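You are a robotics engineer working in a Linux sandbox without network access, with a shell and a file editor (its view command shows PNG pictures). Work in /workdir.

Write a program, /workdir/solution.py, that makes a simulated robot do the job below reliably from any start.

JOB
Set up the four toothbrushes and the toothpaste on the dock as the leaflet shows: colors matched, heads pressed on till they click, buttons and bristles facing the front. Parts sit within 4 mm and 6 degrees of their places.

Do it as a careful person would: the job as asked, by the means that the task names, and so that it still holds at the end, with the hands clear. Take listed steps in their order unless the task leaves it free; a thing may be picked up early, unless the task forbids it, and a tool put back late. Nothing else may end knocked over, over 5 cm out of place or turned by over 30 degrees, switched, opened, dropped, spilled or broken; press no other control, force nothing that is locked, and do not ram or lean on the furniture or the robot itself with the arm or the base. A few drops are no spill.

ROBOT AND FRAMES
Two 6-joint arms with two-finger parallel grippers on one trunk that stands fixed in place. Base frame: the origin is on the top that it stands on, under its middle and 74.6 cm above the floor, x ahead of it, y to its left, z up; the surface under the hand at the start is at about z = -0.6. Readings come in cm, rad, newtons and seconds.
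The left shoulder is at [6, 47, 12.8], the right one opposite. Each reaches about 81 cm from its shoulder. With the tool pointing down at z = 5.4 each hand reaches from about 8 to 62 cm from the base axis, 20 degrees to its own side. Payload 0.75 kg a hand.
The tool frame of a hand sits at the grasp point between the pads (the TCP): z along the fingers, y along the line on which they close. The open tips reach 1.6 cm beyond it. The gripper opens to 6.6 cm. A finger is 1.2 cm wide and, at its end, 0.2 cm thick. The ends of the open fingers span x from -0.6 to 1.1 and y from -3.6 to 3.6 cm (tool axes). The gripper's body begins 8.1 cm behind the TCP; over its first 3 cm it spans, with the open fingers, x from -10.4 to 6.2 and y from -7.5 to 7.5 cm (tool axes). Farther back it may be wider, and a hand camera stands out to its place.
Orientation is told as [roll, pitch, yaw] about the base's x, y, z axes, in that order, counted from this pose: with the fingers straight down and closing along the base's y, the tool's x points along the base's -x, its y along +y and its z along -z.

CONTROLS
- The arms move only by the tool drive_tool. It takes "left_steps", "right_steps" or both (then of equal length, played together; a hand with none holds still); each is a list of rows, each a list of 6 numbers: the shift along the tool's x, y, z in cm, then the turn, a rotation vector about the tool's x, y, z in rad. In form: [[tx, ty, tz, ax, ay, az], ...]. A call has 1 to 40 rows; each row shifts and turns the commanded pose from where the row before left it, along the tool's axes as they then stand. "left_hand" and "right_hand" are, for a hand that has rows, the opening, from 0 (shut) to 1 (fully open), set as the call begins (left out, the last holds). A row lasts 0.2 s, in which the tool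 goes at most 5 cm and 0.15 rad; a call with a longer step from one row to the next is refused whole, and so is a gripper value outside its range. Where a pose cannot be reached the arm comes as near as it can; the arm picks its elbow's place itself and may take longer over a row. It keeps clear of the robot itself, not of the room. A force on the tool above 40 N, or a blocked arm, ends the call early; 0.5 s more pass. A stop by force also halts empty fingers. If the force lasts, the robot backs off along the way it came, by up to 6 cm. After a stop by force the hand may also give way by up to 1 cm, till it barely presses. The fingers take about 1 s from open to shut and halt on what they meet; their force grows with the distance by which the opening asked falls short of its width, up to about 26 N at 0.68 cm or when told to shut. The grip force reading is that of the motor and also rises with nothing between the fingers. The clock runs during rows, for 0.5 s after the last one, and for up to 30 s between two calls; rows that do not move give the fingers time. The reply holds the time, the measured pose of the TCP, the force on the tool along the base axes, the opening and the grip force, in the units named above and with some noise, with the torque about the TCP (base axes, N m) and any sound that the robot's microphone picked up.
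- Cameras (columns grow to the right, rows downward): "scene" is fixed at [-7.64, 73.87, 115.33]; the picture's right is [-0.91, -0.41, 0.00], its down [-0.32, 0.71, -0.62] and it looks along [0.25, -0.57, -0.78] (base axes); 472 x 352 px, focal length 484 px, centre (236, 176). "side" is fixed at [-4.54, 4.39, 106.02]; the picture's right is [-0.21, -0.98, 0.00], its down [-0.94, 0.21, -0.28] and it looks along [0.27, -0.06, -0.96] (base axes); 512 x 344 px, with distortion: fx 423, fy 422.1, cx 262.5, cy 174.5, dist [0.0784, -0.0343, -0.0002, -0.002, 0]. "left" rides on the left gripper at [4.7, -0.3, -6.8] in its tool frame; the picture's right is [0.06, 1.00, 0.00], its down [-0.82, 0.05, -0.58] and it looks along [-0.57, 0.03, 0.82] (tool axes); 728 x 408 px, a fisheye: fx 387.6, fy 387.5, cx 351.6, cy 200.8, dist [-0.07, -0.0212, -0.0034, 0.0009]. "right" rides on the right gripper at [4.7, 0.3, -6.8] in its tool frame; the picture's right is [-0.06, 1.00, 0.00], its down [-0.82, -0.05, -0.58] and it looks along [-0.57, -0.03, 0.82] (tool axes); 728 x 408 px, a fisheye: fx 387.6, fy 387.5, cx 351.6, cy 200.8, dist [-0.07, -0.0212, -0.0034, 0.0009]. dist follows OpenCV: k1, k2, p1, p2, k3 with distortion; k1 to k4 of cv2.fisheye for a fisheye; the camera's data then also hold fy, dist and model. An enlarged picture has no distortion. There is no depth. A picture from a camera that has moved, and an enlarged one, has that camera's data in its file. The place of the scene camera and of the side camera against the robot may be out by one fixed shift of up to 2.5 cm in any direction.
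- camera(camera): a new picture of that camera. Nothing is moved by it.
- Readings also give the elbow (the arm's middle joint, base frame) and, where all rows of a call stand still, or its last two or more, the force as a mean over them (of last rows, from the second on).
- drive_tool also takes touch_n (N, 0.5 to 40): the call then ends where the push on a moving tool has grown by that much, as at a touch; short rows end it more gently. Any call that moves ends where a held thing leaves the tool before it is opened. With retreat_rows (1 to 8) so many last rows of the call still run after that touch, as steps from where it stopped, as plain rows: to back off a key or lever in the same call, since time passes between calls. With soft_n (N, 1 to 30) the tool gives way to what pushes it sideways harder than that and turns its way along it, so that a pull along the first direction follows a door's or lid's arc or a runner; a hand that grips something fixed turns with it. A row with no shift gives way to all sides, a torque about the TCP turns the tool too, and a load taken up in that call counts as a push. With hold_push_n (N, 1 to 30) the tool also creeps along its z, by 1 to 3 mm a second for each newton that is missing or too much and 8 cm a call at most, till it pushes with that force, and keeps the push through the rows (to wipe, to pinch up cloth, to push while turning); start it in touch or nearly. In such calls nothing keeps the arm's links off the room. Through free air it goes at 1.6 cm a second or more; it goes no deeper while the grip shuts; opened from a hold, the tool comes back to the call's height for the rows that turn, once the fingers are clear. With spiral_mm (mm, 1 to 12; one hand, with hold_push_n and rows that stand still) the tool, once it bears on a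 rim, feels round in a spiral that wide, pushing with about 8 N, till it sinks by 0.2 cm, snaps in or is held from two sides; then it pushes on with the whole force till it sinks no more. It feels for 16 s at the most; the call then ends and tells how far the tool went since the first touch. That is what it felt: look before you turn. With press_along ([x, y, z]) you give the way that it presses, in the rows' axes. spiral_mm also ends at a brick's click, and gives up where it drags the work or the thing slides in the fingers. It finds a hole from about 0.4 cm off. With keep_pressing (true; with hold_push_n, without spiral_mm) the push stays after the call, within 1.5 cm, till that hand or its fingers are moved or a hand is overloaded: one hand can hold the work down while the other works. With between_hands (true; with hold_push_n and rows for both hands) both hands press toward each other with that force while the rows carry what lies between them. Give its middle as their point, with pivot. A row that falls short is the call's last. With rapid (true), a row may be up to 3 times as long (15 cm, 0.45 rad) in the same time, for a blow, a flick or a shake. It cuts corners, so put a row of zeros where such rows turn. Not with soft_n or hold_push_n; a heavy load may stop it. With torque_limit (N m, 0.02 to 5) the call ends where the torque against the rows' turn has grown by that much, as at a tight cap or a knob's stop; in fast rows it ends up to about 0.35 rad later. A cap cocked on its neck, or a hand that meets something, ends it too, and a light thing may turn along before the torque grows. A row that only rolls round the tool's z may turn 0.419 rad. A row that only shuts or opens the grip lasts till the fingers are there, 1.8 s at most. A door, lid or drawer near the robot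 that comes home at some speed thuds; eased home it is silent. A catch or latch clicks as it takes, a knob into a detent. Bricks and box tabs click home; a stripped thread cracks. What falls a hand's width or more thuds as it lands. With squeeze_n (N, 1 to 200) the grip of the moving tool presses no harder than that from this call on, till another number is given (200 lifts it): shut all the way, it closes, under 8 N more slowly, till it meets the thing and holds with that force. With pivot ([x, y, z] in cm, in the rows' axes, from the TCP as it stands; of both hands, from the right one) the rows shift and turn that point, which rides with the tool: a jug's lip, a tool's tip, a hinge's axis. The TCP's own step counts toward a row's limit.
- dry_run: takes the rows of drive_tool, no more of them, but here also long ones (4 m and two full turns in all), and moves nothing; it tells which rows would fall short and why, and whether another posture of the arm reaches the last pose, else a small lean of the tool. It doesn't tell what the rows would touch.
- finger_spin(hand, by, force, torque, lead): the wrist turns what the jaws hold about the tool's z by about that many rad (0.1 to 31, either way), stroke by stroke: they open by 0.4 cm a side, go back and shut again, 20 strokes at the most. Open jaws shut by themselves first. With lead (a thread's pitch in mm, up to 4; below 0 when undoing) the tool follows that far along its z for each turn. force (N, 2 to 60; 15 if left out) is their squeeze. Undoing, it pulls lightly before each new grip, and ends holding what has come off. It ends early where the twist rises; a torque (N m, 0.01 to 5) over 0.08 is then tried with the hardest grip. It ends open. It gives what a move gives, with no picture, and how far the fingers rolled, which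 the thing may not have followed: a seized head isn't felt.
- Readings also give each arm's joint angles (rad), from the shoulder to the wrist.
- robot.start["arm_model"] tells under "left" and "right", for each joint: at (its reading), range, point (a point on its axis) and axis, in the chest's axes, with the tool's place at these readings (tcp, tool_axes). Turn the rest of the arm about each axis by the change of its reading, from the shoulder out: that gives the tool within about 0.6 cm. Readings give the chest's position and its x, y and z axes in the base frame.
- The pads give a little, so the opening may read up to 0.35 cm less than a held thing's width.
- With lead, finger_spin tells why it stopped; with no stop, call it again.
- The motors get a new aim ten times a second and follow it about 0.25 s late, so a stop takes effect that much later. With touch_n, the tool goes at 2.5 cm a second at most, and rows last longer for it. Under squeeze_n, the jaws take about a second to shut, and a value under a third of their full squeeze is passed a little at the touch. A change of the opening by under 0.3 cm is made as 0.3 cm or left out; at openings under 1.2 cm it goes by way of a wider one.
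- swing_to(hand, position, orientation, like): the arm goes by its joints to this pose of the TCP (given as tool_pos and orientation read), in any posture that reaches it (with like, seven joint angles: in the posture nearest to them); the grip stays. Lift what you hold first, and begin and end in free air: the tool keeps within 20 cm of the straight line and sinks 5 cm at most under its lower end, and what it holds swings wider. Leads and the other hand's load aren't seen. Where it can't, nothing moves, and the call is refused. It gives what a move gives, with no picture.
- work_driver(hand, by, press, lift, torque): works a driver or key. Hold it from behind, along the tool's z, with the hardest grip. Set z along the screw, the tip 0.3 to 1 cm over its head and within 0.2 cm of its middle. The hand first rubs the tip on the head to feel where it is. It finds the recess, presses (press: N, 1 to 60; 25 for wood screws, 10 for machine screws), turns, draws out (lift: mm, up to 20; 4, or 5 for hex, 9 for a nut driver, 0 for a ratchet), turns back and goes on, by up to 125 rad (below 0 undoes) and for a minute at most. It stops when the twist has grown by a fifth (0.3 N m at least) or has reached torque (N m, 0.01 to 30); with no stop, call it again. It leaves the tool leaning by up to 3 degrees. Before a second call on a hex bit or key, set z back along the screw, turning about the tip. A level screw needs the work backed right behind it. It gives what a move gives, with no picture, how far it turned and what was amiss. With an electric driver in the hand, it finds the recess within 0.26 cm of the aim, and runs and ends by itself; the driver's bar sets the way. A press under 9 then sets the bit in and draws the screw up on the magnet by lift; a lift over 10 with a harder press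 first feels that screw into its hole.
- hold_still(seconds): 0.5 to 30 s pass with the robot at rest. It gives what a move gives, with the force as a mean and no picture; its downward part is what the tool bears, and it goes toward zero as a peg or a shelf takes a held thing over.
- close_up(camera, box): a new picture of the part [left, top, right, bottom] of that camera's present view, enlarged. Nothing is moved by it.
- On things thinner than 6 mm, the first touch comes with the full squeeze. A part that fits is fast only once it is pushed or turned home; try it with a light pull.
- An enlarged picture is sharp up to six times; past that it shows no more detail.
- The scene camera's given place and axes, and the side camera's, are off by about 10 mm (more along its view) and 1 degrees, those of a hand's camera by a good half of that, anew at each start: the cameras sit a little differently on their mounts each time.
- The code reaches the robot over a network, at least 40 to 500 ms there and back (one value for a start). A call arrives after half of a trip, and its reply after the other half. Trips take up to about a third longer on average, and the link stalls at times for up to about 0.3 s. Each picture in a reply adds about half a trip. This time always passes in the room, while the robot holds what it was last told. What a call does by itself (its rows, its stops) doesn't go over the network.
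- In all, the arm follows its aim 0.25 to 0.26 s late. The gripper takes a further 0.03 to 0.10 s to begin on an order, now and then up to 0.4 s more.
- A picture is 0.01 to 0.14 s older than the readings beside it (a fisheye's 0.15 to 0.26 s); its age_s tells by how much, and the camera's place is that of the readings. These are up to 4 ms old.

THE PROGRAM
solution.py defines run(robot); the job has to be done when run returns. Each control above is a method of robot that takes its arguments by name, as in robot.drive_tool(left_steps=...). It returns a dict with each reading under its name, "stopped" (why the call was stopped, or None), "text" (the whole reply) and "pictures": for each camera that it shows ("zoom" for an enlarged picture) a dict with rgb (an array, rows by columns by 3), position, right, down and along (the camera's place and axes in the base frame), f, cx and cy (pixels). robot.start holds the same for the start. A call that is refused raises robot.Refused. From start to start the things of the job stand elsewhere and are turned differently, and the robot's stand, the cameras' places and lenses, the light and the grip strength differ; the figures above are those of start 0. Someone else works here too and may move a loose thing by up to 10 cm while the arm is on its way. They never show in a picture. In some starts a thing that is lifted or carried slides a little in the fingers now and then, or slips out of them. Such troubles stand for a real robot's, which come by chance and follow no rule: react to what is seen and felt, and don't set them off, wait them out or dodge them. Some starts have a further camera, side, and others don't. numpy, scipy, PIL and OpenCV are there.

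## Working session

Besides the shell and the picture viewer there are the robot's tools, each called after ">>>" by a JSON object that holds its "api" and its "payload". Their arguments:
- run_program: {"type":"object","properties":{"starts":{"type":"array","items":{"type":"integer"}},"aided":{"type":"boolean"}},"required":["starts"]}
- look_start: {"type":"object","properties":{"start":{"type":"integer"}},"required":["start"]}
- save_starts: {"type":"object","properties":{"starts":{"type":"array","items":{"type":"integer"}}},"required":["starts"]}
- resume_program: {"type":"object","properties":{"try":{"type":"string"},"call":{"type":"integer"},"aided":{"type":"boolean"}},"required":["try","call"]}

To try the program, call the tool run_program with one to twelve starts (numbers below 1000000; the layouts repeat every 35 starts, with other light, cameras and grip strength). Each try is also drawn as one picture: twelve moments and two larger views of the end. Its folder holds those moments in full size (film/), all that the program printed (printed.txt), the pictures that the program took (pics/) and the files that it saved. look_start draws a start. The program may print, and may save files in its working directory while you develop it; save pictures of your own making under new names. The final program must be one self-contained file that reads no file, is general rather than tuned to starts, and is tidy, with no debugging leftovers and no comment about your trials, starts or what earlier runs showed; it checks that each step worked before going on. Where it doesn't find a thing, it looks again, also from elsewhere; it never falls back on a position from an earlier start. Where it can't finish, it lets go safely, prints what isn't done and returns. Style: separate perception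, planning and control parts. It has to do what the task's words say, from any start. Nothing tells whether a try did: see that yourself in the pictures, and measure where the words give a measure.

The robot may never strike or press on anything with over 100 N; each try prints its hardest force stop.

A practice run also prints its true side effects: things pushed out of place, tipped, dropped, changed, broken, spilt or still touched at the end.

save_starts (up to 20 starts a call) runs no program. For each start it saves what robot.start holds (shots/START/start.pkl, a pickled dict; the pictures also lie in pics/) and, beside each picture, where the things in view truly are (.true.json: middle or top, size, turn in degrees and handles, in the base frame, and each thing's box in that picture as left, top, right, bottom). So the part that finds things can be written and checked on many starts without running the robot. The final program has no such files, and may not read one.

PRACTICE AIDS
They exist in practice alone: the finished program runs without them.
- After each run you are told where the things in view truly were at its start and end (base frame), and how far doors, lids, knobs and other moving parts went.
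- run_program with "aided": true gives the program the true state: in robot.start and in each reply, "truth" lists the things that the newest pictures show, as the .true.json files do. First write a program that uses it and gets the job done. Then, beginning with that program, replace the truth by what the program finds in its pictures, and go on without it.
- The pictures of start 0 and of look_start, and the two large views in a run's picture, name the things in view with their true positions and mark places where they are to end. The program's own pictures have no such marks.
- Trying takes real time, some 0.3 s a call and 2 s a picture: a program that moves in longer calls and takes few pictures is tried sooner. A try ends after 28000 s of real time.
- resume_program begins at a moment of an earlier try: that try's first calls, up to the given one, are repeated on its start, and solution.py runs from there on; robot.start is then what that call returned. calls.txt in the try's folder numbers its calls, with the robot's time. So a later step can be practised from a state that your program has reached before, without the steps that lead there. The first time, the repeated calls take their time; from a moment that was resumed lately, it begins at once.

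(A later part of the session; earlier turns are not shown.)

```bash
cd /workdir && cat src/80_job.py
```

```text
# ======================================================================================
# The robot at its table: moving about and looking
# ======================================================================================

ABOVE_ALL = 19.0


class Cell:
    """Moves the arms safely and keeps the scene up to date."""

    REST = np.array([0, -0.7, 1.7, 0, 1.7, 0])

    def __init__(self, robot):
        self.arms = {side: Arm(robot, side) for side in SIDES}
        self.arms['left'].other, self.arms['right'].other = self.arms['right'], self.arms['left']
        self.scene = Scene({side: arm.nominal.base[:3, 3] for side, arm in self.arms.items()})

    @property
    def holder(self):
        return next((arm for arm in self.arms.values() if arm.load), None)

    def space(self, arm, balls=None, without=()):
        """An arm's room; while a thing's place is uncertain, the hand has to stay above all."""
        solids = self.scene.solids(without) + [(PARKED_ARM, self.scene.bases[arm.other.side]), self.scene.backdrop()]
        return Space(arm.true, solids, arm.balls() if balls is None else balls, ABOVE_ALL * bool(self.scene.uncertain()))

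    def screens(self, without):
        """The solids that hide other things, an opaque load among them."""
        loads = [(arm.load.shape, arm.load_pose) for arm in self.arms.values() if arm.load and arm.load.shape is not COVER]
        return self.scene.screens(without) + loads

    def travel(self, arm, q):
        if not in_range(q):
            raise Setback(f'the {arm.side} arm cannot reach there')
        if np.abs(q - arm.q).max() > 0.01:
            self.park(arm.other)
            arm.follow(self.space(arm).path(arm.q, q), 0.8 if arm.load else 1)

    def park(self, arm):
        if np.abs(arm.q - self.REST).max() > 0.1:
            arm.follow(self.space(arm).path(arm.q, self.REST))

    def open_wide(self, arm):
        """Take empty fingers out of their camera's way."""
        if not arm.load and arm.width < 6 and self.space(arm, hand_balls(FULL_OPENING)).room(arm.q[None])[0] > 1:
            arm.grip(FULL_OPENING)

    def wake(self):
        """Lift both hands over everything and draw them back."""
        for arm in self.arms.values():
            arm.take_aim()
            arm.grip(FULL_OPENING)
            inward = (arm.true.base - arm.tool)[:3, 3] * [1, 1, 0]
            rise = max(30 - arm.tool[2, 3], 1)
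            arm.slide(shift(unit(inward) * max(norm(inward) - 30, 0) + [0, 0, rise]) @ arm.tool, pace=1)

    def calibrate(self):
        """Sight the dock from many sides with each hand, to learn where the hands and cameras truly are.

        Returns the views that were taken."""
        calibration = Calibration({side: arm.nominal for side, arm in self.arms.items()})
        dock, taken, hint = self.scene.dock, [], np.array([31.0, 4, 0])
        plate = DOCK.probes[:, :2].reshape(-1, 3)
        for side, arm in self.arms.items():
            sightings, whites = calibration.sightings[side], []
            for attempt in range(40):
                if dock.pose is None:
                    targets = hint + RANDOM.normal(0, min(1.5 * attempt, 9), (1, 3)) * [1, 1, 0]
                    q = vantages(self.space(arm), targets, (36, 42), (40, 88))
                    cost = arm.true.camera(q)[:, 2, 2] - 3 * arm.sees(q, around(targets, 12)).mean(1)
                else:
                    q = vantages(self.space(arm), dock.middle[None], (26, 40), (40, 88))
                    cost = (0.5 * norm(q - arm.q) - 25 * arm.sees(q, apply(dock.pose, plate)).mean(1)
                            - np.linalg.slogdet(calibration.doubt(side, q) + calibration.NOISE)[1])
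                try:
                    self.travel(arm, q[cheapest(cost + RANDOM.normal(0, 0.3 * (attempt - len(sightings)), len(q)))])
                except Setback:
                    continue
                view = arm.look(breadth=0.74)
                taken.append((view, arm, arm.q))
                fits = [find_large([view], dock, slack=(1.1, 0.06))] if len(sightings) < 3 else []
                if dock.pose is not None:
                    doubt = calibration.doubt(side, arm.q) + 9 * calibration.NOISE
                    fits.append(fit_shape([view], DOCK, dock.pose, doubt, tries=80))
                fit = max(fits, key=lambda fit: fit.score)
                LOG('cal', side, len(q), fit.score, fit.shown)
                if fit.good(0.5):
                    hint = fit.pose[:3, 3]
                if fit.score > 0.65 and fit.shown > (0.9 if len(sightings) < 3 else 0.6):
                    calibration.add_dock(side, arm.q, view, fit)
                    whites.extend(view.pixels_at(apply(fit.pose, plate)))
                    if len(sightings) == 9:
                        calibration.add_fingertips(side, [view for view, _, _ in taken[-9:]])
                    dock.pose = calibration.dock_pose() if any(calibration.sightings.values()) else None
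                    for each in self.arms.values():
                        each.true = calibration.kinematics(each.side)
                if len(sightings) == 9:
                    arm.white[:] = np.median(whites, 0)
                    break
            else:
                raise Setback('the dock was not found')
        for view, arm, q in taken:
            view.place(arm.true.camera(q))
        LOG('state', calibration.state, 'cost', (calibration.misfits(calibration.state) ** 2).sum() / 2)
        return [view for view, _, _ in taken]

    def search(self, views=()):
        """Look from ever new places, first where the missing things are likeliest, till all are found."""
        scene, views = self.scene, deque(views, 12)
        points = np.pad(grid(*WORK_AREA, 4), ((0, 0), (0, 1)), constant_values=2)
        seen = np.zeros(len(points))
        for count in range(100):
            for thing in scene.missing():
                if thing.support is None and views:
                    fit = find_large(views, thing, scene.screens())
                    LOG('large', thing.name, fit.score, fit.shown)
                    if fit.score > 0.5 and fit.shown > 0.5:
                        scene.set_down(thing, fit.pose)
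                elif count % 10 == 0 and thing.lost_near_seat:
                    with suppress(Setback):
                        self.examine(thing.support)
                        self.look_on_seat(thing)
            if not scene.uncertain():
                return
            worth = 0.2 ** seen * sum(np.exp(-norm(points - [30, 0, 0]) / 30) if thing.last_place is None else
                                      np.exp(-norm((points - thing.last_place)[:, :2]) / 9) for thing in scene.missing())
            with suppress(Setback):
                hunches = [hunch for thing in scene.missing() for hunch in thing.hunches]
                arm = self.peer_at(RANDOM.choice(hunches)) if hunches and count % 2 else self.overlook(points, worth)
                views.append(arm.look())
                seen += (arm.sees(arm.q[None], points)[0] * sharpness(points, views[-1].eye)
                         * np.where(hidden(views[-1].eye, points, scene.screens()), 0.5, 1))
                SHOW('search', views[-1], (TRAY, scene.tray.pose), (LEAFLET, scene.leaflet.pose))
                if all(thing in scene.parts for thing in scene.missing()):
                    self.confirm(arm)
                    self.spot(arm, views[-1])
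                    for part in scene.missing():
                        if count > 15 or part.last_place is not None:
                            self.spot_anyhow(arm, views[-1], part)
        raise Stuck('not found: ' + ', '.join(thing.name for thing in scene.uncertain()))

    def look_on_seat(self, part):
        """See from low down whether a part is on its seat, and how deep."""
        corners = apply(part.goal, part.shape.corners)
        arm = self.sight(part, corners, degrees=(62, 90))
        self.open_wide(arm)
        view = arm.look(around(corners, 1.5))
        fit = fit_on_seat(view, part, self.scene.screens([part])) if self.fit_seat(view, part, 0.2) else NO_FIT
        LOG('  on seat', part.name, fit.score, fit.shown, fit.pose is not None and (to_twist(inverse(part.goal) @ fit.pose), DEV.compare(part, fit.pose)), 'elev %.0f' % (np.arcsin(unit(view.eye - corners.mean(0))[2]) / DEG))
        SHOW('refit', view, (part.shape, fit.pose))
        if fit.good(0.4) and part.colour in ('clear', colour_of(view, part.shape, fit.pose)):
            part.pose = fit.pose
        else:
            part.lose(corners.mean(0))

    def fit_seat(self, view, part, slack):
        """Update the pose of a part's support from what a view shows of it near the seat; return whether it did."""
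        support = part.support
        stack = [other for other in self.scene.parts if other is part or other.support is support and support.shape is HANDLE]
        doubt = spread(support.pose, shift(part.mouth.mean(0)), slack, [0.004, 0.004, slack / 15 * (support.shape is DOCK)])
        fit = fit_shape([view], SEATS[part.shape], support.pose, doubt, self.screens(stack + [support]))
        LOG('  seat', fit.score, fit.shown, ((fit.pose - part.support.pose) @ part.seat @ up(HANDLING[part.shape].gate[0]))[:3, 3], 'tilt %.1f' % (tilt_of(fit.pose) / DEG), 'eye', view.eye - part.goal[:3, 3])
        SHOW('hold', view, (part.shape, None), (SEATS[part.shape], fit.pose))
        if fit.good(0.08):
            support.pose = fit.pose
        return fit.good(0.08)

    def overlook(self, points, worth):
        """Bring a camera to where it sees the points that are worth most, and glimpsed parts anew; return its arm."""
        glimpsed = [part for part in self.scene.parts if part.glimpse is not None]
        sides = np.vstack([0 * points] + [part.glimpse for part in glimpsed])
        points = np.vstack([points] + [part.middle for part in glimpsed])
        worth = np.r_[worth / (worth.sum() or 1), np.full(len(glimpsed), 0.03)]
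        options = []
        for arm in self.arms.values():
            q = vantages(self.space(arm), RANDOM.choice(points, 200, p=worth / worth.sum()), (28, 42), (45, 75))
            eyes = arm.true.camera(q)[:, None, :3, 3]
            ways = unit(eyes - points)
            anew = ((ways * sides).sum(2) < 0.93) & (ways[..., 2] * norm(sides) < 0.92)
            gain = (arm.sees(q, points) * sharpness(points, eyes) * anew) @ worth
            options += zip(gain * RANDOM.uniform(0.9, 1, len(q)) * (1 - 0.1 * norm(q - arm.q)), [arm] * len(q), q)
        _, arm, q = options[cheapest(np.array([-option[0] for option in options]))[0]]
        self.travel(arm, q)
        self.open_wide(arm)
        return arm

    def peer_at(self, place):
        """Bring a camera near a place, from whichever side; return its arm."""
        arm = self.sight(None, around((place + 2 * UPWARD)[None], 2), np.r_[RANDOM.normal(size=2), 1.5], (0, 10))
        self.open_wide(arm)
        return arm

    def confirm(self, arm):
        """Keep or drop the glimpsed parts that a camera now sees from another side."""
        eye = arm.true.camera(arm.q)[:3, 3]
        for part in self.scene.parts:
            if (part.glimpse is not None and unit(eye - part.middle) @ part.glimpse < 0.96
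                    and not vague(part.shape, part.pose, eye) and arm.sees(arm.q[None], part.corners).mean() > 0.6):
                view = arm.look(around(part.corners, 1))
                fit = fit_again(view, part, self.scene.screens([part]), 0.5, 0.3)
                LOG('  confirm', part.name, fit.score, fit.shown, (fit.pose - part.pose)[:3, 3], DEV.compare(part, fit.pose))
                SHOW('confirm', view, (part.shape, fit.pose))
                if fit.good(0.5):
                    part.pose, part.glimpse = fit.pose, None
                elif fit.shown > 0.6:
                    part.lose(part.last_place)

    def spot(self, arm, view):
        """Note the missing parts that a view shows standing or lying."""
        scene, places = self.scene, open_places(self.scene)
        for shape in (PASTE, HANDLE, RING, HEAD, COVER):
            for ways in stances_of(shape):
                wanted = sum(part.shape is shape for part in scene.missing())
                for pose, cov in guesses(view, unexplained(view, scene), shape, ways, places, wanted + 2) if wanted else ():
                    self.try_guess(arm, view, shape, pose, cov)

    def spot_anyhow(self, arm, view, part):
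        """Note a missing part that leans on or lies among other things; its colour tells where to look for it."""
        scene, places, coloured = self.scene, open_places(self.scene), part.shape is not COVER
        among = [other for other in scene.parts if coloured and other.colour != part.colour and not other.done]
        mask = unexplained(view, scene, among)
        if coloured:
            hunch = stray_colour(view, mask, part.colour, places)
            LOG('  hunch', part.name, hunch)
            if hunch is None:
                return
            part.hunches.append(hunch)
            places = places[norm(np.cross(places - hunch, unit(view.eye - hunch))) < 2 + 0.7 * part.shape.height]
        for pose, cov in guesses(view, mask, part.shape, leanings_of(part.shape), places, 2):
            self.try_guess(arm, view, part.shape, pose, cov, among, 0.5 if coloured else 0.65)

    def try_guess(self, arm, view, shape, pose, cov, among=(), shown=0.65):
        """Look closely where a view may show a part, maybe `among` others, and note it if it is there."""
        scene, solids = self.scene, self.scene.solids([self.scene.tray, *among])
        kind = [part for part in scene.parts if part.shape is shape and not (part.held or part.done or part in among)]
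        if all(part.pose is not None for part in kind) or overlaps(shape, pose, solids):
            return
        rough = fit_shape([view], shape, pose, cov, scene.screens(), tries=16)
        if rough.score < (0.42 if shape is COVER and tilt_of(pose) < 0.1 else 0.52) or rough.shown < shown:
            return
        close = arm.look(around(apply(rough.pose, shape.corners), 0.5))
        fit = fit_shape([close], shape, surfaced(shape, rough.pose, view.eye), cov / 2, scene.screens())
        colour = colour_of(close, shape, fit.pose) if fit.good(shown) else None
        LOG('  guess', shape.name, round(tilt_of(pose) / DEG), rough.score, fit.score, fit.shown, colour, fit.pose[:3, 3])
        SHOW('guess %s %.2f' % (shape.name, fit.score), close, (shape, fit.pose))
        alike = [part for part in kind if part.colour == colour]
        if alike and not overlaps(shape, fit.pose, solids):
            part = min(alike, key=lambda part: part.pose is not None)
            part.pose, part.front_known = surfaced(shape, fit.pose, view.eye), False
            part.glimpse = unit(view.eye - part.middle)

    def sight(self, thing, points, side=UPWARD, degrees=(0, 180), near=None):
        """Bring a camera to where it sees points of a thing well, if it can from so many degrees off one side;
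        return its arm.  A hand with a load does this itself, and close to the posture `near`."""
        middle, screens, options = points.mean(0), self.scene.screens([thing]), []
        for arm in [self.holder] if self.holder else self.arms.values():
            first, space = arm.q if near is None else near, self.space(arm)
            q = np.vstack([first, vantages(space, middle[None], (16, 28), (15, 85)) if near is None else stand_offs(space, near)])
            eyes = arm.true.camera(q)[:, :3, 3]
            off = np.arccos(unit(eyes - middle) @ unit(side)) / DEG
            cost = ((0.4 if near is None else 2) * norm(q - first) + 8 * (1 - arm.sees(q, points).mean(1))
                    + 0.15 * np.maximum(norm(eyes - middle) - 22, 0) + 0.09 * np.abs(off - np.clip(off, *degrees)))
            options += [(cost[index] + 8 * hidden(eyes[index], points, screens).mean(), arm, q[index])
                        for index in np.argsort(cost)[:30]]
        _, arm, q = min(options, key=lambda option: option[0])
        self.travel(arm, q)
        return arm

    def refit(self, view, thing, slack=0.3):
        """Update a thing's pose from a view, if it shows there; it is lost if it plainly does not."""
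        fit = fit_again(view, thing, self.screens([thing]), slack)
        LOG('  refit', thing.name, fit.score, fit.shown, (fit.pose - thing.pose)[:3, 3], 'tilt %.1f' % (tilt_of(fit.pose) / DEG), DEV.compare(thing, fit.pose))
        SHOW('refit', view, (thing.shape, fit.pose))
        if fit.good(0.25):
            thing.pose = fit.pose
        elif fit.score < 0.3 and fit.shown > 0.7 and not thing.done:
            thing.lose(thing.middle)
        return fit.good(0.25)

    def examine(self, thing):
        """Make sure that a thing, and all that is near it, still is where it was."""
        side, degrees = (thing.pose[:3, 2], (25, 48)) if tilt_of(thing.pose) < 1 else (UPWARD, (0, 25))
        for _ in range(3):
            arm = self.sight(thing, thing.corners, side, degrees)
            self.open_wide(arm)
            nearby = [other for other in self.scene.parts + [self.scene.tray]
                      if other is not thing and other.pose is not None and not other.done
                      and other.shape.distance(apply(inverse(other.pose), thing.middle[None]), 20)[0] < 10]
            if nearby:
                view = arm.look(around(np.vstack([other.corners for other in nearby]), 1))
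                for other in nearby:
                    self.refit(view, other)
            if self.refit(arm.look(around(thing.corners, 1)), thing, 0.5):
                return
            if thing.pose is None:
                break
            side, degrees = np.r_[unit(RANDOM.normal(size=2)), 1], (0, 20)
        else:
            thing.lose(thing.middle)
        raise Setback(f'the {thing.name} is not where it was')

    def find_open_end(self, cover):
        """Look at a lying cover from above and from both ends, to tell which way round it is."""
        ways, scores = [copy(cover), copy(cover)], np.zeros(2)
        ways[1].pose = cover.pose @ up(COVER.height) @ turn(0, np.pi)
        for sign in (0, 1, -1):
            arm = self.sight(cover, cover.corners, sign * cover.pose[:3, 2] + 0.9 * UPWARD, (0, 10))
            view = arm.look(around(cover.corners, 1))
            scores += [fit_again(view, way, self.scene.screens(), 0.3).score for way in ways]
            LOG('  ends', scores, unit(view.eye - cover.middle) @ cover.pose[:3, 2])
            SHOW('ends', view, (COVER, cover.pose))
        cover.pose = ways[np.argmax(scores)].pose

    def find_front(self, part):
        """Turn a handle's or head's pose to where its button or bristles are, as far as they can be seen."""
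        shape, stands = part.shape, tilt_of(part.pose) < 1
        evidence, last_eye = np.zeros(len(TURNS)), np.zeros(3)
        for attempt in range(5 if stands else 1):
            side, degrees = UPWARD, (25 * stands, 70)
            if stands and (attempt or part.front_known):
                side, degrees = (0.45 if shape is HANDLE else 2.2) * UPWARD - part.pose[:3, 1], (0, 30)
            arm = self.sight(part, around(apply(part.pose, FRONTS[shape][0]), 0.8), side, degrees)
            view = arm.look(part.corners)
            if norm(view.eye - last_eye) < 1:
                return
            if not self.refit(view, part, 0.15):
                self.examine(part)
                continue
            last_eye = view.eye
            evidence += front_evidence(view, shape, part.colour, part.pose)
            best = np.argmax(evidence + 0.01 * sum(np.roll(evidence, index) for index in range(-8, 9)))
            found = evidence[best] > 0.25
            LOG('  front', attempt, best, evidence[best], evidence[0])
            elsewhere = found and 1 < best < len(TURNS) - 1 and (attempt or evidence[0] < 0.75 * evidence[best])
            if not part.front_known or evidence[0] < -0.5 or elsewhere:
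                part.pose, evidence, part.front_known = part.pose @ TURNS[best], np.roll(evidence, -best), False
            angle = fine_turn(view, shape, part.pose, self.scene.screens([part])) if found else None
            if angle is not None:
                part.pose, part.front_known = part.pose @ turn(2, angle), True
                LOG('  fine', angle / DEG, DEV.compare(part, part.pose))
                return
```

```bash
cd /workdir && cat src/90_job.py
```

```text
# ======================================================================================
# The job
# ======================================================================================

class Job(Cell):
    """Takes, places, turns and presses the parts."""

    SQUARE = 2 * DEG

    def spaces_for(self, part):
        handling = HANDLING[part.shape]
        return {side: self.space(arm, hand_balls(handling.opening, handling.width), [part])
                for side, arm in self.arms.items()}

    def route(self, part, stopovers=4):
        return Route(part.shape, self.spaces_for(part), np.array([part.goal] + free_spots(self.scene, stopovers)))

    def take(self, arm, part, tool):
        """Close the fingers on a part, after a last look from close by."""
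        handling, planned, middle = HANDLING[part.shape], part.pose, part.middle
        if abs(arm.width - handling.opening) > 0.3:
            arm.grip(handling.opening)
        self.travel(arm, arm.true.angles(tool @ shift(BACK_OFF)))
        if not self.refit(arm.look(around(part.corners, 0.5)), part, 0.25) or norm(part.middle - middle) > 0.8:
            raise Setback(f'the {part.name} has moved')
        tool = part.pose @ inverse(planned) @ tool
        try:
            self.close_in(arm, tool)
            arm.grip(0, squeeze_n=handling.squeeze)
            LOG('  shut', arm.width, arm.reply[arm.side + '_grasp_force'])
            if abs(arm.width - handling.width) > 0.6:
                raise Setback(f'the fingers missed the {part.name}')
        except Setback:
            part.fumbles.append(apply(tool, TIPS[None]))
            arm.grip(handling.opening)
            arm.slide(tool @ shift(BACK_OFF))
            raise
        arm.load, arm.in_hand = part, centred(inverse(arm.tool) @ part.pose)
        arm.stance, arm.hitches = part.shape.stance(part.pose), 0
        part.held, part.pose = True, None

    def close_in(self, arm, tool):
        """Bring the open fingers round a part, without leaning on whatever they may meet."""
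        def miss():
            return apply(tool - arm.tool, PINCH[None])[0]

        def leans():
            return -miss()[2] > arm.give(9) or arm.force[2] > 11

        arm.slide(tool, pace=0.3)
        if norm(miss()) > 0.9:
            raise Setback('something is in the way of the fingers')
        if norm(miss()) > 0.18 and not leans():
            arm.come_again(tool[:3, :3] @ BACK_OFF / 2, np.clip(miss(), -0.3, 0.3))
        if norm(miss()) > 0.35 or leans():
            arm.slide(up(0.05) @ arm.tool)
        LOG('  at', to_twist(inverse(tool) @ arm.tool), arm.force)

    def check_hold(self, arm, points=np.zeros((0, 3))):
        """See how the load sits in the fingers; return the view, which also shows the points."""
        part = arm.load
        for margin in (0.5, 3):
            if arm.width < 0.3:
                raise Setback(f'the {part.name} has slipped out')
            view = arm.look(np.vstack([around(apply(arm.load_pose, part.shape.corners), margin), points]))
            fit = fit_in_hand(view, part.shape, arm.tool, arm.in_hand, self.scene.screens())
            LOG('  hold', fit.score, fit.shown, arm.width, to_twist(inverse(arm.tool @ shift(PINCH)) @ fit.pose @ inverse(arm.in_hand) @ shift(PINCH)), DEV.compare(part, fit.pose))
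            SHOW('hold', view, (part.shape, fit.pose))
            if fit.score > (0.5 if margin < 1 else 0.4) and fit.shown > 0.1:
                arm.in_hand = inverse(arm.tool) @ fit.pose
                return view
        raise Setback(f'the {part.name} does not sit well in the fingers')

    def check_seat(self, arm, slack):
        """See the load and as much as shows of its seat in one picture, so that the arm's errors drop out."""
        part = arm.load
        return self.fit_seat(self.check_hold(arm, around(part.mouth, 5 if part.support.shape is DOCK else 0.6)), part, slack)

    def release(self, arm, pose):
        """Let go of the load, which should come to rest in the given pose; back off and see whether it did."""
        part = arm.load
        arm.load, part.held, part.pose = None, False, pose
        arm.grip(HANDLING[part.shape].opening)
        arm.slide(arm.tool @ shift(BACK_OFF))
        if part.shape is COVER and part.sits(2):
            self.look_on_seat(part)
            return
        view = arm.look(around(part.corners, 2))
        if part.support.shape is HANDLE and part.sits(2):
            self.refit(view, part.support, 0.15)
        if not self.refit(view, part, 0.2) and part.pose is not None:
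            self.examine(part)

    def pick(self, part):
        self.examine(part)
        if part.shape in FRONTS and not part.front_known:
            self.find_front(part)
        if part.shape is COVER and tilt_of(part.pose) > 1:
            self.find_open_end(part)
        if self.scene.missing():
            raise Setback(f'something near the {part.name} has moved')
        plan = None
        for stopovers in (0, 4):
            route = self.route(part, stopovers)
            with suppress(Setback):
                plan = route.pick(part, self.scene.ground, anyhow=stopovers > 0)
                if plan[0] < 6.5:
                    break
        if plan is None:
            raise Setback(f'the {part.name} cannot be taken where it is')
        arm, tool = self.arms[plan[1]], plan[2]
        LOG('PICK', part.name, *plan[:2], len(route.poses), 'pitch', np.arcsin(-tool[2, 2]) / DEG, tool[:3, 3], arm.true.angles(tool))
        self.take(arm, part, tool)
        part.clicked = False
        on_brush = arm.load_pose[2, 3] > HANDLE_SHOULDER
        arm.slide(up(HANDLING[part.shape].rise + 1.5 if on_brush else 3.5) @ arm.tool, pace=0.3)
        self.check_hold(arm)
        return arm, route

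    def put(self, arm, route, aside=False):
        """Bring the load to its seat, or else to the best spot on the table."""
        stances = [arm.stance, *(shift(on_axis([0, 1.5, 4])) @ arm.load.shape.stance(arm.load_pose))]
        at_goal, target = route.place(arm.side, arm.in_hand, stances, self.scene.ground, aside)
        LOG('PUT', arm.load.name, at_goal, yaw_of(inverse(arm.load.goal) @ target) / DEG, 'hold', (inverse(arm.in_hand) @ shift(PINCH))[2, 3], 'flipped' * int(arm.in_hand[0, 2] > 0), np.arcsin(-arm.in_hand[2, 2]) / DEG, arm.true.angles(target @ inverse(arm.in_hand)))
        if at_goal:
            target = self.seat(arm, turn(2, yaw_of(target)))
        else:
            self.travel(arm, arm.true.angles(up(2) @ target @ inverse(arm.in_hand)))
            with suppress(Setback):
                self.check_hold(arm)
            arm.slide(up(0.6) @ target @ inverse(arm.in_hand), pace=0.15)
            arm.glide(UPWARD * (target - arm.load_pose)[2, 3])
        self.release(arm, target)

    def seat(self, arm, attitude):
        """Lower the load onto its seat; return its pose there."""
        part, handling = arm.load, HANDLING[arm.load.shape]
        hover, (above, through) = handling.rise + 2, handling.gate

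        def tool_for(height):
            return shift(part.over_seat(height)) @ attitude @ inverse(arm.in_hand)

        self.sight(part.support, part.mouth, near=arm.true.angles(tool_for(hover)))
        if not self.check_seat(arm, 0.25):
            self.examine(part.support)
        self.travel(arm, arm.true.angles(tool_for(hover)))
        self.check_hold(arm)
        safe_height = arm.tool[2, 3]
        try:
            # The camera is least sure of distances, so further tries are spread along its line of sight.
            ahead = unit((arm.load_pose - arm.true.camera(arm.q))[:3, 3] * LEVEL)
            # A cover passes the bristles best when it is a little toward the front.
            middle = -0.16 * part.goal[:3, 1] * (part.shape is COVER)
            for distance in (0, 0.12, -0.12, 0.24, -0.24):
                if tilt_of(arm.load_pose) > 8 * DEG:
                    raise Setback(f'the {part.name} has swung in the fingers')
                aside = middle + ahead * distance + RANDOM.normal(0, 0.07, 3) * LEVEL * (part.setbacks > 0)
                arm.slide(*shift(aside) @ [tool_for(above + 1.5), tool_for(above)], pace=0.2)
                self.line_up(arm, above, aside)
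                if self.lower(arm, through, 0.22):
                    break
            else:
                raise Setback(f'the {part.name} does not go on')
            for height in handling.halts:
                arrived = self.lower(arm, height + 0.05, 0.4, centring=part.shape is COVER)
                if part.shape is COVER and 5 * DEG < tilt_of(arm.load_pose) < 16 * DEG:
                    arm.slide(tool_for(max(height, (arm.load_pose - part.goal)[2, 3])), pace=0.2)
                if not arrived:
                    raise Setback(f'the {part.name} did not go home')
                if part.shape is COVER:
                    self.line_up(arm, height, leeway=2.2)
        except Setback:
            rise = max(safe_height - arm.tool[2, 3], part.over_seat(hover)[2] - arm.load_pose[2, 3])
            arm.slide(up(rise) @ arm.tool, pace=0.3)
            raise
        return shift(part.over_seat(handling.halts[-1])) @ attitude

    def line_up(self, arm, height, aside=0, leeway=1.0):
        """Come down to a height over the seat again and again, till the load's foot is seen right there."""
        for allowed, share in ((0.05, 0.9), (0.06, 0.7), (0.08, 0.6), (0.12, 0.6), (np.inf, 0)):
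            self.check_seat(arm, 0.1)
            miss = arm.load.over_seat(height) + aside - arm.load_pose[:3, 3]
            LOG('  over', miss, aside)
            if norm(miss * [1, 1, 0.6]) > 1:
                raise Setback(f'the {arm.load.name} has slid in the fingers')
            if norm(miss * [1, 1, 0.12]) < leeway * allowed:
                return
            arm.come_again(2.6 * UPWARD, share * miss * [1, 1, 0.7])

    def lower(self, arm, height, allowed, centring=False):
        """Go on down till the load is at a height over its seat; return whether it fell short by less than allowed."""
        target = arm.load.over_seat(height)
        for _ in range(2):
            way = target - arm.load_pose[:3, 3]
            arm.glide(way * [centring, centring, way[2] < 0])
            self.check_hold(arm)
            LOG('  down', height, (arm.load_pose - arm.load.goal)[:3, 3], 'tilt %.1f' % (tilt_of(arm.load_pose) / DEG), arm.reply[arm.side + '_force'])
            shortfall = arm.load_pose[2, 3] - target[2]
            if not allowed < shortfall < max(1.6 * allowed, arm.give(7)):  # so much may be due to the joints' friction
                break
        return shortfall < allowed

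    def twist(self, part, grip=None):
        """Turn a part on its seat toward the front, taking hold of it or else of `grip`, which is fast on it.

        A loose head that is square with its handle is pressed on."""
        angle = -yaw_of(part.offset) if part.front_known or abs(yaw_of(part.offset)) > 0.5 else 1.0
        part = grip or part
        loose = part.shape is HEAD and not part.clicked
        ready = loose and abs(angle) < 2 * self.SQUARE + 0.3 * DEG * part.tries
        # A head rubs on its shaft, so it is eased up; if it is wedged there, a push keeps the handle from turning.
        rise = 0 if ready or not loose else 0.12 if part.offset[2, 3] > 1.2 else -0.3
        side, tool, stroke = plan_twist(self.spaces_for(part), part, angle)
        arm = self.arms[side]
        LOG('TWIST', part.name, side, angle / DEG, stroke / DEG, 'rise', rise, 'z', part.offset[2, 3], 'pitch', np.arcsin(-tool[2, 2]) / DEG, arm.true.angles(tool))
        self.take(arm, part, tool)
        pose = shift(arm.load_pose[:3, 3]) @ turn(2, yaw_of(arm.load_pose))
        arc = up(rise) @ pose @ turn(2, np.linspace(0, stroke, 2 + int(abs(stroke) / 0.15))) @ inverse(arm.in_hand)
        try:
            arm.slide(*arc, pace=0.6)
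            LOG('  turned', to_twist(inverse(pose @ turn(2, stroke)) @ arm.load_pose))
            if ready:
                self.press(arm, arc[-1])
        finally:
            pose[2, 3] = part.goal[2, 3] if part.clicked else arm.load_pose[2, 3]
            self.release(arm, pose @ turn(2, yaw_of(inverse(pose) @ arm.load_pose)))

    def press(self, arm, tool):
        """Press the held head down harder and harder, till it clicks."""
        for force in (6, 12, 16, 20, 23, 26, 29, 32, 35):
            arm.bear_down(up(arm.tool[2, 3] - tool[2, 3]) @ tool, force)
            LOG('  press', force, to_twist(shift(-tool[:3, 3]) @ arm.tool @ inverse(tool) @ shift(tool[:3, 3])), arm.reply[arm.side + '_force'], arm.width, arm.reply.get('heard'))
            if arm.load.clicked or arm.tool[2, 3] < tool[2, 3] - 2:
                break
        arm.bear_down(arm.tool, 0)

    def advance(self, part):
        """Do the next thing that a part needs."""
        holder = self.holder
        if holder and holder.width < 0.3:
            holder.load.lose(holder.tool[:3, 3])
            holder.load = None
        elif self.scene.uncertain():
            self.search()
        elif holder:
            holder.hitches += 1
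            self.put(holder, self.route(holder.load), aside=holder.hitches > 2)
        elif not part.sits(1.8 * (part.shape is HEAD)):
            self.put(*self.pick(part))
        elif part.shape is HANDLE:
            self.square_handle(part)
        elif part.shape is HEAD:
            self.fasten_head(part)
        else:
            part.done = True

    def is_square(self, handle, leeway=1.0):
        return handle.sits() and handle.front_known and abs(yaw_of(handle.offset)) < leeway * self.SQUARE

    def square_handle(self, handle):
        self.find_front(handle)
        handle.done = self.is_square(handle, 1 + handle.tries / 20)
        head = next(part for part in self.scene.parts if part.support is handle and part.shape is HEAD)
        if not handle.done and head.clicked and handle.setbacks % 2:  # a handle may be hemmed in by its neighbours
            self.twist(handle, grip=head)
            head.done = False
        elif not handle.done:
            self.twist(handle)

    def fasten_head(self, head):
        handle = head.support
        self.find_front(handle)
        self.find_front(head)
        LOG('  skew', yaw_of(head.offset) / DEG, 'handle', yaw_of(handle.offset) / DEG, head.front_known, handle.front_known, 'z', head.offset[2, 3])
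        if head.clicked or (head.tries > 10 and head.sits() and abs(yaw_of(head.offset)) < 0.1):
            # The two now turn as one, so they share what angle is left between them.
            skew = yaw_of(head.offset) * (head.front_known and abs(yaw_of(head.offset)) < 0.15)
            handle.seat = shift(handle.seat[:3, 3]) @ turn(2, -0.4 * skew)
            head.done, handle.done = True, self.is_square(handle)
        else:
            self.twist(head if handle.front_known else handle)

    def do_step(self, parts):
        """Seat the parts of one of the leaflet's steps, the one with the longest way first."""
        places = [part.middle for part in parts if part.pose is not None]
        queue = [part for part in parts if not part.done]
        if not self.scene.missing():
            queue.sort(key=lambda part: -norm(part.goal[:3, 3] - np.mean(places, 0)))
        while queue:
            part = queue[0]
            part.tries += 1
            if part.tries > 40:
                raise Stuck(f'the {part.name} could not be seated')
            try:
                self.advance(part)
            except Setback as setback:
                print(f'Trying anew: {setback}')
                LOG('SETBACK', setback)
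                part.setbacks += 1
                if not part.held:
                    queue.append(queue.pop(0))
            if part.done:
                LOG('DONE', part.name, to_twist(part.offset), DEV.save(self, part.name))
                queue.remove(part)

    def inspect(self):
        """Look over the finished work; what does not pass has to be done again."""
        handles, _, _, covers, pastes = self.scene.steps
        for parts, look in ((handles, self.find_front), (covers, self.look_on_seat), (pastes, self.examine)):
            for part in parts:
                if not self.scene.missing():
                    with suppress(Setback):
                        look(part)
                    part.done = self.is_square(part, 1.6) if part.shape is HANDLE else part.sits()
                    LOG('INSPECT', part.name, part.done, part.sits(9) and to_twist(part.offset))

    def open_steps(self):
        return [parts for parts in self.scene.steps if not all(part.done for part in parts)]

    def do_all(self):
        """Take the leaflet's steps in their order, till the work passes inspection."""
        for _ in range(4):
            while self.open_steps():
                self.do_step(self.open_steps()[0])
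            self.inspect()
            if not self.open_steps():
                return

    def withdraw(self):
        """Set down what is still held, and take both hands away."""
        for _ in range(3):
            with suppress(Setback):
                if self.holder:
                    self.put(self.holder, self.route(self.holder.load), aside=True)
                for arm in self.arms.values():
                    self.park(arm)


def run(robot):
    job = Job(robot)
    try:
        job.wake()
        job.search(job.calibrate())
        job.do_all()
    except (Setback, Stuck) as trouble:
        print(f'Giving up: {trouble}')
    finally:
        job.withdraw()
    left = [part.name for part in job.scene.parts if not part.done]
    print('Not done: ' + ', '.join(left) if left else 'All parts are in their places.')
```

```bash
cd /workdir && diff /tmp/src_before_045/35_search.py src/35_search.py; diff /tmp/src_before_045/37_detect.py src/37_detect.py;  diff /tmp/src_before_045/80_job.py src/80_job.py | head -90; cat dev/cp.py; cat dev/mock.py; cat dev/e_drop.py dev/e_step.py; cat dev/hooks.py
```

```text
9,12c9,11
< def lying(shape, count, tilt=np.pi / 2):
<     """Stances of a slender thing on its side, with its middle over the origin."""
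<     foot = shape.radius(0) * np.sin(tilt)
<     return standing(count) @ shift([-shape.height / 2 * np.sin(tilt), 0, foot]) @ turn(1, tilt)
---
> def lying(shape, count, degrees=90):
>     """Stances of a part that is tipped over by so many degrees, evenly turned, with its middle over the origin."""
>     return standing(count) @ shape.stance(turn(1, degrees * DEG))
25c24
<         flat = lying(HEAD, 36, 94 * DEG)
---
>         flat = lying(HEAD, 36, 93)
29a29,40
> def leanings_of(shape):
>     """The ways a part may rest against something, in the same form."""
>     count, tilts = (14, range(18, 91, 18)) if shape is RING else (40, range(15, 170, 15))
>     return np.vstack([lying(shape, round(count * np.sin(tilt * DEG)), tilt) for tilt in tilts]), 0.35, 0.14
> 
> 
> def vague(shape, pose, eye):
>     """Whether other things would pass for a part as the eye sees it: a ring edge-on, a long part along its axis."""
>     facing = unit(eye - pose[:3, 3]) @ pose[:3, 2]
>     return facing < 0.35 if shape is RING else np.abs(facing) > 0.95
> 
> 
73,74d83
<     samples = shape.outline(np.array([0, -20, 35] if tilt_of(stances[0]) < 1 else [0, -35, shape.height / 2]))
<     samples = samples[np.linspace(0, len(samples) - 1, 36).astype(int)]
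78c87,92
<     scores = np.array([outline_match(view, grain, samples, stance, places) for stance in stances])
---
>     scores = np.zeros((len(stances), len(places)))
>     for score, stance in zip(scores, stances):
>         facing = np.clip(unit((view.eye - places).sum(0)) @ stance[:3, 2], -0.87, 0.87)
>         samples = shape.outline(35 * np.array([0, -np.sqrt(1 - facing ** 2), facing]) + [0, 0, shape.height / 2])
>         samples = samples[np.linspace(0, len(samples) - 1, 36).astype(int)]
>         score += outline_match(view, grain, samples, stance, places) * ~vague(shape, stance, view.eye - places)
24,25c24,25
< def unexplained_grain(view, scene):
<     """The view's edges without those of the things that are known."""
---
> def unexplained(view, scene, without=()):
>     """A mask of the view without the things that are known, but for the plates on which a part may lie."""
27c27,28
<     for shape, pose in scene.solids([scene.tray]):
---
>     sockets = [(SOCKET, scene.dock.pose @ shift([x, 0, 0])) for x in SOCKET_X.values()]
>     for shape, pose in scene.solids([scene.tray, scene.dock, *without]) + sockets:
31c32
<     return view.grain * mask
---
>     return mask
34,35c35,36
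< def guesses(view, scene, shape):
<     """Poses, with their covariances, at which the view may show a missing part of the shape."""
---
> def open_places(scene):
>     """Points all over the table at which a part may rest."""
39,44c40,55
<     for stances, shifts, turns in stances_of(shape):
<         wanted = sum(part.shape is shape for part in scene.missing())
<         if wanted:
<             for pose in scan_outlines(view, unexplained_grain(view, scene), shape, stances, places, wanted + 2):
<                 depth = 0.4 * np.r_[unit(apply(inverse(pose), view.eye[None])[0]), 0, 0, 0]
<                 yield pose, spread(pose, shift((pose @ up(shape.height / 2))[:3, 3]), shifts, turns) + np.outer(depth, depth)
---
>     return places
> 
> 
> def stray_colour(view, mask, colour, places):
>     """The place at which the unmasked view shows a colour best, or None if it does not show it."""
>     cue = cv2.blur(view.cue(colour) * (mask > 0), (5, 5))
>     values = cue.take(view.cells(*apply(view.back, places).T)) * (norm(places - view.eye) < 60)
>     return places[np.argmax(values)] if values.max() > 0.6 else None
> 
> 
> def guesses(view, mask, shape, ways, places, count):
>     """Poses, with their covariances, at which the unmasked view may show a part that rests in one of the ways."""
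>     stances, shifts, turns = ways
>     for pose in scan_outlines(view, view.grain * mask, shape, stances, places, count):
>         depth = 0.4 * np.r_[unit(apply(inverse(pose), view.eye[None])[0]), 0, 0, 0]
>         yield pose, spread(pose, shift((pose @ up(shape.height / 2))[:3, 3]), shifts, turns) + np.outer(depth, depth)
51,55d61
< 
< 
< def end_on(shape, pose, eye):
<     """Whether a long part is seen so nearly along its axis that any round thing would pass for it."""
<     return shape is not RING and abs(unit(apply(inverse(pose), eye[None])[0])[2]) > 0.95
14a15
>         self.arms['left'].other, self.arms['right'].other = self.arms['right'], self.arms['left']
23,24c24
<         other = SIDES[1 - SIDES.index(arm.side)]
<         solids = self.scene.solids(without) + [(PARKED_ARM, self.scene.bases[other]), self.scene.backdrop()]
---
>         solids = self.scene.solids(without) + [(PARKED_ARM, self.scene.bases[arm.other.side]), self.scene.backdrop()]
36,38c36
<             for other in self.arms.values():
<                 if other is not arm:
<                     self.park(other)
---
>             self.park(arm.other)
130c128,129
<                 arm = self.overlook(points, worth)
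---
>                 hunches = [hunch for thing in scene.missing() for hunch in thing.hunches]
>                 arm = self.peer_at(RANDOM.choice(hunches)) if hunches and count % 2 else self.overlook(points, worth)
137a137,139
>                     for part in scene.missing():
>                         if count > 15 or part.last_place is not None:
>                             self.spot_anyhow(arm, views[-1], part)
184a187,192
>     def peer_at(self, place):
>         """Bring a camera near a place, from whichever side; return its arm."""
>         arm = self.sight(None, around((place + 2 * UPWARD)[None], 2), np.r_[RANDOM.normal(size=2), 1.5], (0, 10))
>         self.open_wide(arm)
>         return arm
> 
190c198
<                     and not end_on(part.shape, part.pose, eye) and arm.sees(arm.q[None], part.corners).mean() > 0.6):
---
>                     and not vague(part.shape, part.pose, eye) and arm.sees(arm.q[None], part.corners).mean() > 0.6):
201,202c209,210
<         """Look closely wherever a view may show a missing part, and note the parts that are there."""
<         scene = self.scene
---
>         """Note the missing parts that a view shows standing or lying."""
>         scene, places = self.scene, open_places(self.scene)
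204,221c212,250
<             kind = [part for part in scene.parts if part.shape is shape and not part.held and not part.done]
<             for pose, cov in guesses(view, scene, shape):
<                 if (all(part.pose is not None for part in kind) or end_on(shape, pose, view.eye)
<                         or overlaps(shape, pose, scene.solids([scene.tray]))):
<                     continue
<                 rough = fit_shape([view], shape, pose, cov, scene.screens(), tries=16)
<                 if rough.score < (0.42 if shape is COVER and tilt_of(pose) < 1 else 0.52) or rough.shown < 0.65:
<                     continue
<                 close = arm.look(around(apply(rough.pose, shape.corners), 0.5))
<                 fit = fit_shape([close], shape, surfaced(shape, rough.pose, view.eye), cov / 2, scene.screens())
<                 colour = colour_of(close, shape, fit.pose) if fit.good(0.65) else None
<                 LOG('  guess', shape.name, tilt_of(pose) > 1, rough.score, fit.score, fit.shown, colour, fit.pose[:3, 3])
<                 SHOW('guess %s %.2f' % (shape.name, fit.score), close, (shape, fit.pose))
<                 alike = [part for part in kind if part.colour == colour]
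<                 if alike and not overlaps(shape, fit.pose, scene.solids([scene.tray])):
<                     part = min(alike, key=lambda part: part.pose is not None)
<                     part.pose, part.front_known = surfaced(shape, fit.pose, view.eye), False
<                     part.glimpse = unit(view.eye - part.middle)
---
>             for ways in stances_of(shape):
>                 wanted = sum(part.shape is shape for part in scene.missing())
>                 for pose, cov in guesses(view, unexplained(view, scene), shape, ways, places, wanted + 2) if wanted else ():
>                     self.try_guess(arm, view, shape, pose, cov)
> 
>     def spot_anyhow(self, arm, view, part):
>         """Note a missing part that leans on or lies among other things; its colour tells where to look for it."""
>         scene, places, coloured = self.scene, open_places(self.scene), part.shape is not COVER
>         among = [other for other in scene.parts if coloured and other.colour != part.colour and not other.done]
>         mask = unexplained(view, scene, among)
>         if coloured:
>             hunch = stray_colour(view, mask, part.colour, places)
>             LOG('  hunch', part.name, hunch)
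>             if hunch is None:
>                 return
>             part.hunches.append(hunch)
>             places = places[norm(np.cross(places - hunch, unit(view.eye - hunch))) < 2 + 0.7 * part.shape.height]
>         for pose, cov in guesses(view, mask, part.shape, leanings_of(part.shape), places, 2):
>             self.try_guess(arm, view, part.shape, pose, cov, among, 0.5 if coloured else 0.65)
> 
>     def try_guess(self, arm, view, shape, pose, cov, among=(), shown=0.65):
>         """Look closely where a view may show a part, maybe `among` others, and note it if it is there."""
>         scene, solids = self.scene, self.scene.solids([self.scene.tray, *among])
>         kind = [part for part in scene.parts if part.shape is shape and not (part.held or part.done or part in among)]
>         if all(part.pose is not None for part in kind) or overlaps(shape, pose, solids):
>             return
>         rough = fit_shape([view], shape, pose, cov, scene.screens(), tries=16)
>         if rough.score < (0.42 if shape is COVER and tilt_of(pose) < 0.1 else 0.52) or rough.shown < shown:
>             return
>         close = arm.look(around(apply(rough.pose, shape.corners), 0.5))
>         fit = fit_shape([close], shape, surfaced(shape, rough.pose, view.eye), cov / 2, scene.screens())
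"""load a checkpoint and views of a run offline"""
from sv import *
import hooks
def cp(path):
    G=vars(lib);G['DEV']=None
    return hooks.restore('/workdir/runs/'+path,G)[1]
def vw(run,n,white=np.array([200.,200,200])):
    d,pairs,truth=pickle.load(open('/workdir/runs/%s/v%04d.pkl'%(run,n),'rb'));v=unpack(d);v.white=d.get('white',white);v.pairs=pairs;v.truth=truth;return v
"""offline run of the job's logic and planning from a setup checkpoint: ideal arm, stubbed perception"""
import sys; sys.path.insert(0,'/workdir/dev')
from cp import *
import re,time,glob,collections,traceback
class Robot:
    Refused=KeyboardInterrupt
    def __init__(s,no):
        s.start=pickle.load(open(f'/workdir/shots/0/start.pkl','rb'));s.t=0;s.width={k:6.6 for k in SIDES};s.T={};s.want=0
    def reply(s):
        r=dict(stopped=None,text='',heard='snap' if s.press else None)
        for k,T in s.T.items():
            p=inverse(BASE_HEIGHT)@T@DOWN
            r.update({k+'_tool_pos':p[:3,3],k+'_orientation':Rotation.from_matrix(p[:3,:3]).as_euler('xyz'),k+'_width':s.width[k],k+'_force':[0,0,0],k+'_grasp_force':0})
        return r
    def drive_tool(s,**k):
        s.press=any(f.name=='press' for f in traceback.extract_stack(limit=5))
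        for side in SIDES:
            for row in k.get(side+'_steps',[]): s.T[side]=s.T[side]@from_twist(row);s.t+=.2
            if side+'_hand' in k: s.width[side]=6.6*k[side+'_hand'] or s.want
        s.t+=.8;return s.reply()
    def close_up(s,camera,box):
        T=inverse(BASE_HEIGHT)@s.T[camera]@s.job.arms[camera].nominal.mount
        return {'pictures':{'zoom':dict(rgb=np.zeros((60,60,3),np.uint8),f=40,cx=30,cy=30,position=T[:3,3],right=T[:3,0],down=T[:3,1],along=T[:3,2])}}
def play(run,verbose=0):
    log=open('/workdir/runs/%s/log.txt'%run).read();n=int(re.search(r'(\d+) .*CHECKPOINT setup',log)[1]);old=cp('%s/cp%04d.pkl'%(run,n))
    lib.Softness.USUAL=lib.Softness.USUAL*0
    r=Robot(0);j=r.job=lib.Job(r);j.scene.bases=old.scene.bases;count=collections.Counter();worst=collections.defaultdict(float)
    for a,b in zip(j.scene.things,old.scene.things): a.pose=b.pose
    for k,a in j.arms.items():
        b=old.arms[k];a.nominal,a.true,a.q,a.lens=b.nominal,b.true,b.q,b.lens;a.aim=r.T[k]=a.nominal.tool(a.q)
    def LOG(*a):
        count[a[0]]+=1
        if a[0] in('PICK','TWIST'): r.want=[HANDLING[p.shape].width for p in j.scene.parts if p.name==a[1]][0]
        if a[0]=='PICK': k=a[1].split()[1];worst[k]=max(worst[k],round(float(a[2]),1))
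        if a[0] in ('PICK','PUT','TWIST') and verbose or verbose>1: print('%.0f'%r.t,*[round(float(x),2) if isinstance(x,(float,np.floating)) else x for x in a])
        if count['SETBACK']==15 and a[0]=='SETBACK': raise Stuck('limit')
    class DEV: compare=save=lambda *a:'';line_up=True
    lib.LOG=LOG;lib.DEV=DEV
    lib.fit_shape=lambda views,shape,pose,cov,*a,**k:Fit(pose,cov,.9,.9)
    spin={}
    def evidence(view,shape,colour,pose):
        first=(shape,colour) not in spin;spin[shape,colour]=1
        return np.eye(36)[lib.RANDOM.integers(36) if first else 0]
    lib.front_evidence=evidence;lib.fine_turn=lambda *a:0.0
    t=time.process_time()
    try: j.do_all()
    except Stuck as e: print('STUCK',e)
    j.withdraw()
    print(run,'sim %.0f cpu %.0f'%(r.t,time.process_time()-t),{k:count[k] for k in('PICK','TWIST','SETBACK')},dict(worst),[p.name for p in j.scene.parts if not p.done])
    return j
if __name__=='__main__':
    for run in sorted(glob.glob('/workdir/runs/%s'%sys.argv[1])): play(run[14:],int(sys.argv[2]) if len(sys.argv)>2 else 0)
exec(open('/workdir/dev/e_find.py').read())
def experiment(robot):
    c=setup(robot);R=np.random.default_rng(int(abs(c.scene.dock.pose[0,3])*1000))
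    todo=[p for ps,n in zip(c.scene.steps,eval(open('/workdir/dev/drops.txt').read())) for p in R.permutation(ps)[:int(n+R.random())]]
    pick=Job.pick
    def pick2(self,part):
        arm,route=pick(self,part)
        if part in todo:
            todo.remove(part);arm.slide(up(R.uniform(3,12))@arm.tool@turn(1,R.uniform(-.1,.2)))
            if R.random()<.5:
                with suppress(Setback):
                    q=arm.true.angles(shift((part.over_seat(6)-arm.load_pose[:3,3])*R.uniform(.3,.8))@arm.tool)
                    if self.space(arm).room(q[None])[0]>2: self.travel(arm,q)
            way=unit((part.goal-arm.tool)[:3,3]*LEVEL)*R.uniform(0,.3)+.3*UPWARD
            LOG('FORCED DROP',part.name,arm.load_pose[:3,3]);DEV.setbacks-=1
            with suppress(Setback): arm.send([shift(way*i)@arm.aim for i in range(1,6)],**{arm.side+'_hand':min(1,(arm.width+1.5)/6.6)})
            arm.grip(0);raise Setback('dropped '+part.name[:9])
        return arm,route
    Job.pick=pick2
    c.do_all();c.withdraw();LOG('END',[p.name for p in c.scene.parts if not p.done]);print('END')
exec(open('/workdir/dev/e_find.py').read())
def experiment(robot):
    c=setup(robot)
    n=eval(open('/workdir/dev/steps.txt').read())
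    if n==5: c.do_all();c.withdraw();LOG('END',[p.name for p in c.scene.parts if not p.done]);print('END')
    else:
        for i in n: c.do_step(c.scene.steps[i])
"""development hooks: logging and saving of views"""
import sys,pickle,time,traceback,numpy as np,cv2
np.set_printoptions(precision=3,suppress=True,linewidth=200)
class Dev:
    def __init__(s,robot,G):
        s.f=open('log.txt','a');s.G=G;s.n=0;s.line_up=True;s.setbacks=0;s.limit=eval(open('/workdir/dev/limit.txt').read());s.odd=None;s.t=0;s.truth=robot.start.get('truth');s.calls=0;s.robot=robot;s.start=robot.start;s.Refused=robot.Refused
        G['LOG']=s.log;G['SHOW']=s.show;G['DEV']=s
    def __getattr__(s,name):
        def call(**k):
            s.calls+=1;r=getattr(s.robot,name)(**k);s.t=r.get('time_s',s.t);s.truth=r.get('truth',s.truth);s.last=r
            odd=[l for l in r['text'].split('\n') if l.strip() and not l.startswith(('stops so far','time_s','left_','right_','chest ','right joints','left joints'))]
            if odd and odd!=getattr(s,'odd',None) and name!='close_up' or 'ound' in r['text'] and name=='close_up' and 'round' not in r['text']: s.log('ODD',name,odd)
            if s.t>s.limit[0] or s.setbacks>s.limit[1]: s.limit=(9e9,9e9);raise SystemError('dev limit')
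            return r
        return call
    def log(s,*a):
        s.setbacks+=a[0]=='SETBACK'
        print('%4d %6.1f %5.0f'%(s.calls,s.t,time.process_time()),*[round(float(x),3) if isinstance(x,(float,np.floating)) else x for x in a],file=s.f,flush=True)
    def show(s,tag,view,*pairs):
        same=getattr(s,'shown',None) is view if 'shown' in vars(s) else False
        im=s.im=s.im if same else view.rgb[...,::-1].copy();s.shown=view
        for (shape,pose),col in zip(pairs,[(0,255,0),(0,0,255),(255,255,0),(0,255,255)]*9):
            if pose is None: continue
            e,_=s.G['visible_edges'](view,shape,pose,())
            for u in view.project(s.G['apply'](pose,e[:,:3])): cv2.circle(im,tuple(int(a) for a in np.round(u*8)),10,col,-1,cv2.LINE_AA,3)
        cv2.drawContours(im,cv2.findContours(view.free,cv2.RETR_LIST,cv2.CHAIN_APPROX_SIMPLE)[0],-1,(255,0,255),1)
        cv2.imwrite('v%04d_%s.jpg'%(s.calls,tag.replace(' ','_')),im)
        pickle.dump((s.pack(view),[(a.name,b) for a,b in pairs],s.truth),open('v%04d.pkl'%s.calls,'wb'))
    def pack(s,v): return dict(rgb=cv2.imencode('.png',v.rgb)[1],free=cv2.imencode('.png',v.free)[1],f=v.f,centre=v.centre,pose=v.pose,q=getattr(v,'q',None),side=getattr(v,'side',None),white=v.white)
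    def save(s,obj,tag=''):
        """checkpoint: pickle with shapes, robot and classes by name"""
        G=s.G;names={id(v):k for k,v in G.items() if isinstance(v,G['Shape']) or (isinstance(v,type) and v.__module__==G['Shape'].__module__)}
        class P(pickle.Pickler):
            def persistent_id(p,o):
                if o is s: return 'DEV'
                if id(o) in names: return names[id(o)]
                if isinstance(o,np.ndarray) and o.dtype==np.uint8 and o.size>1e5: return ('im',cv2.imencode('.jpg' if o.ndim==3 else '.png',o,[cv2.IMWRITE_JPEG_QUALITY,98] if o.ndim==3 else [])[1].tobytes())
        with open('cp%04d.pkl'%s.calls,'wb') as f: P(f).dump((s.calls,obj))
        s.log('CHECKPOINT',tag)
    def load(s):
        import os
        if s.start.get('time_s',1)==0: return None
        s.calls,obj=restore(open('/workdir/dev/resume.txt').read().strip(),s.G);return obj
def restore(path,G):
    class U(pickle.Unpickler):
        def persistent_load(u,k): return G.get(k) if isinstance(k,str) else cv2.imdecode(np.frombuffer(k[1],np.uint8),-1)
    return U(open(path,'rb')).load()
def compare(s,thing,pose):
    """truth minus estimate, for aided runs"""
    G=s.G
    if not s.truth or vars(s).get('W') is None: return ''
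    key={'head':'brush head','cover':'head cover'}.get(thing.shape.name,thing.shape.name)
    m=(pose@G['up'](thing.shape.height/2))[:3,3];T=[(G['apply'](s.W,np.array([t['centre']]))[0]-m,t) for t in s.truth if key in t['name']]
    T=[a for a in T if G['norm'](a[0])<2]
    if not T: return ''
    d,t=T[0];return '| T %s tilt %s'%(d.round(2),t['tilt'])+(' dyaw %.1f'%np.degrees(G['wrap'](np.radians(t['yaw'])+G['yaw_of'](s.W)-G['yaw_of'](pose))) if t['tilt']<10 and key in('brush head','handle','dock') else '')
Dev.compare=compare
```

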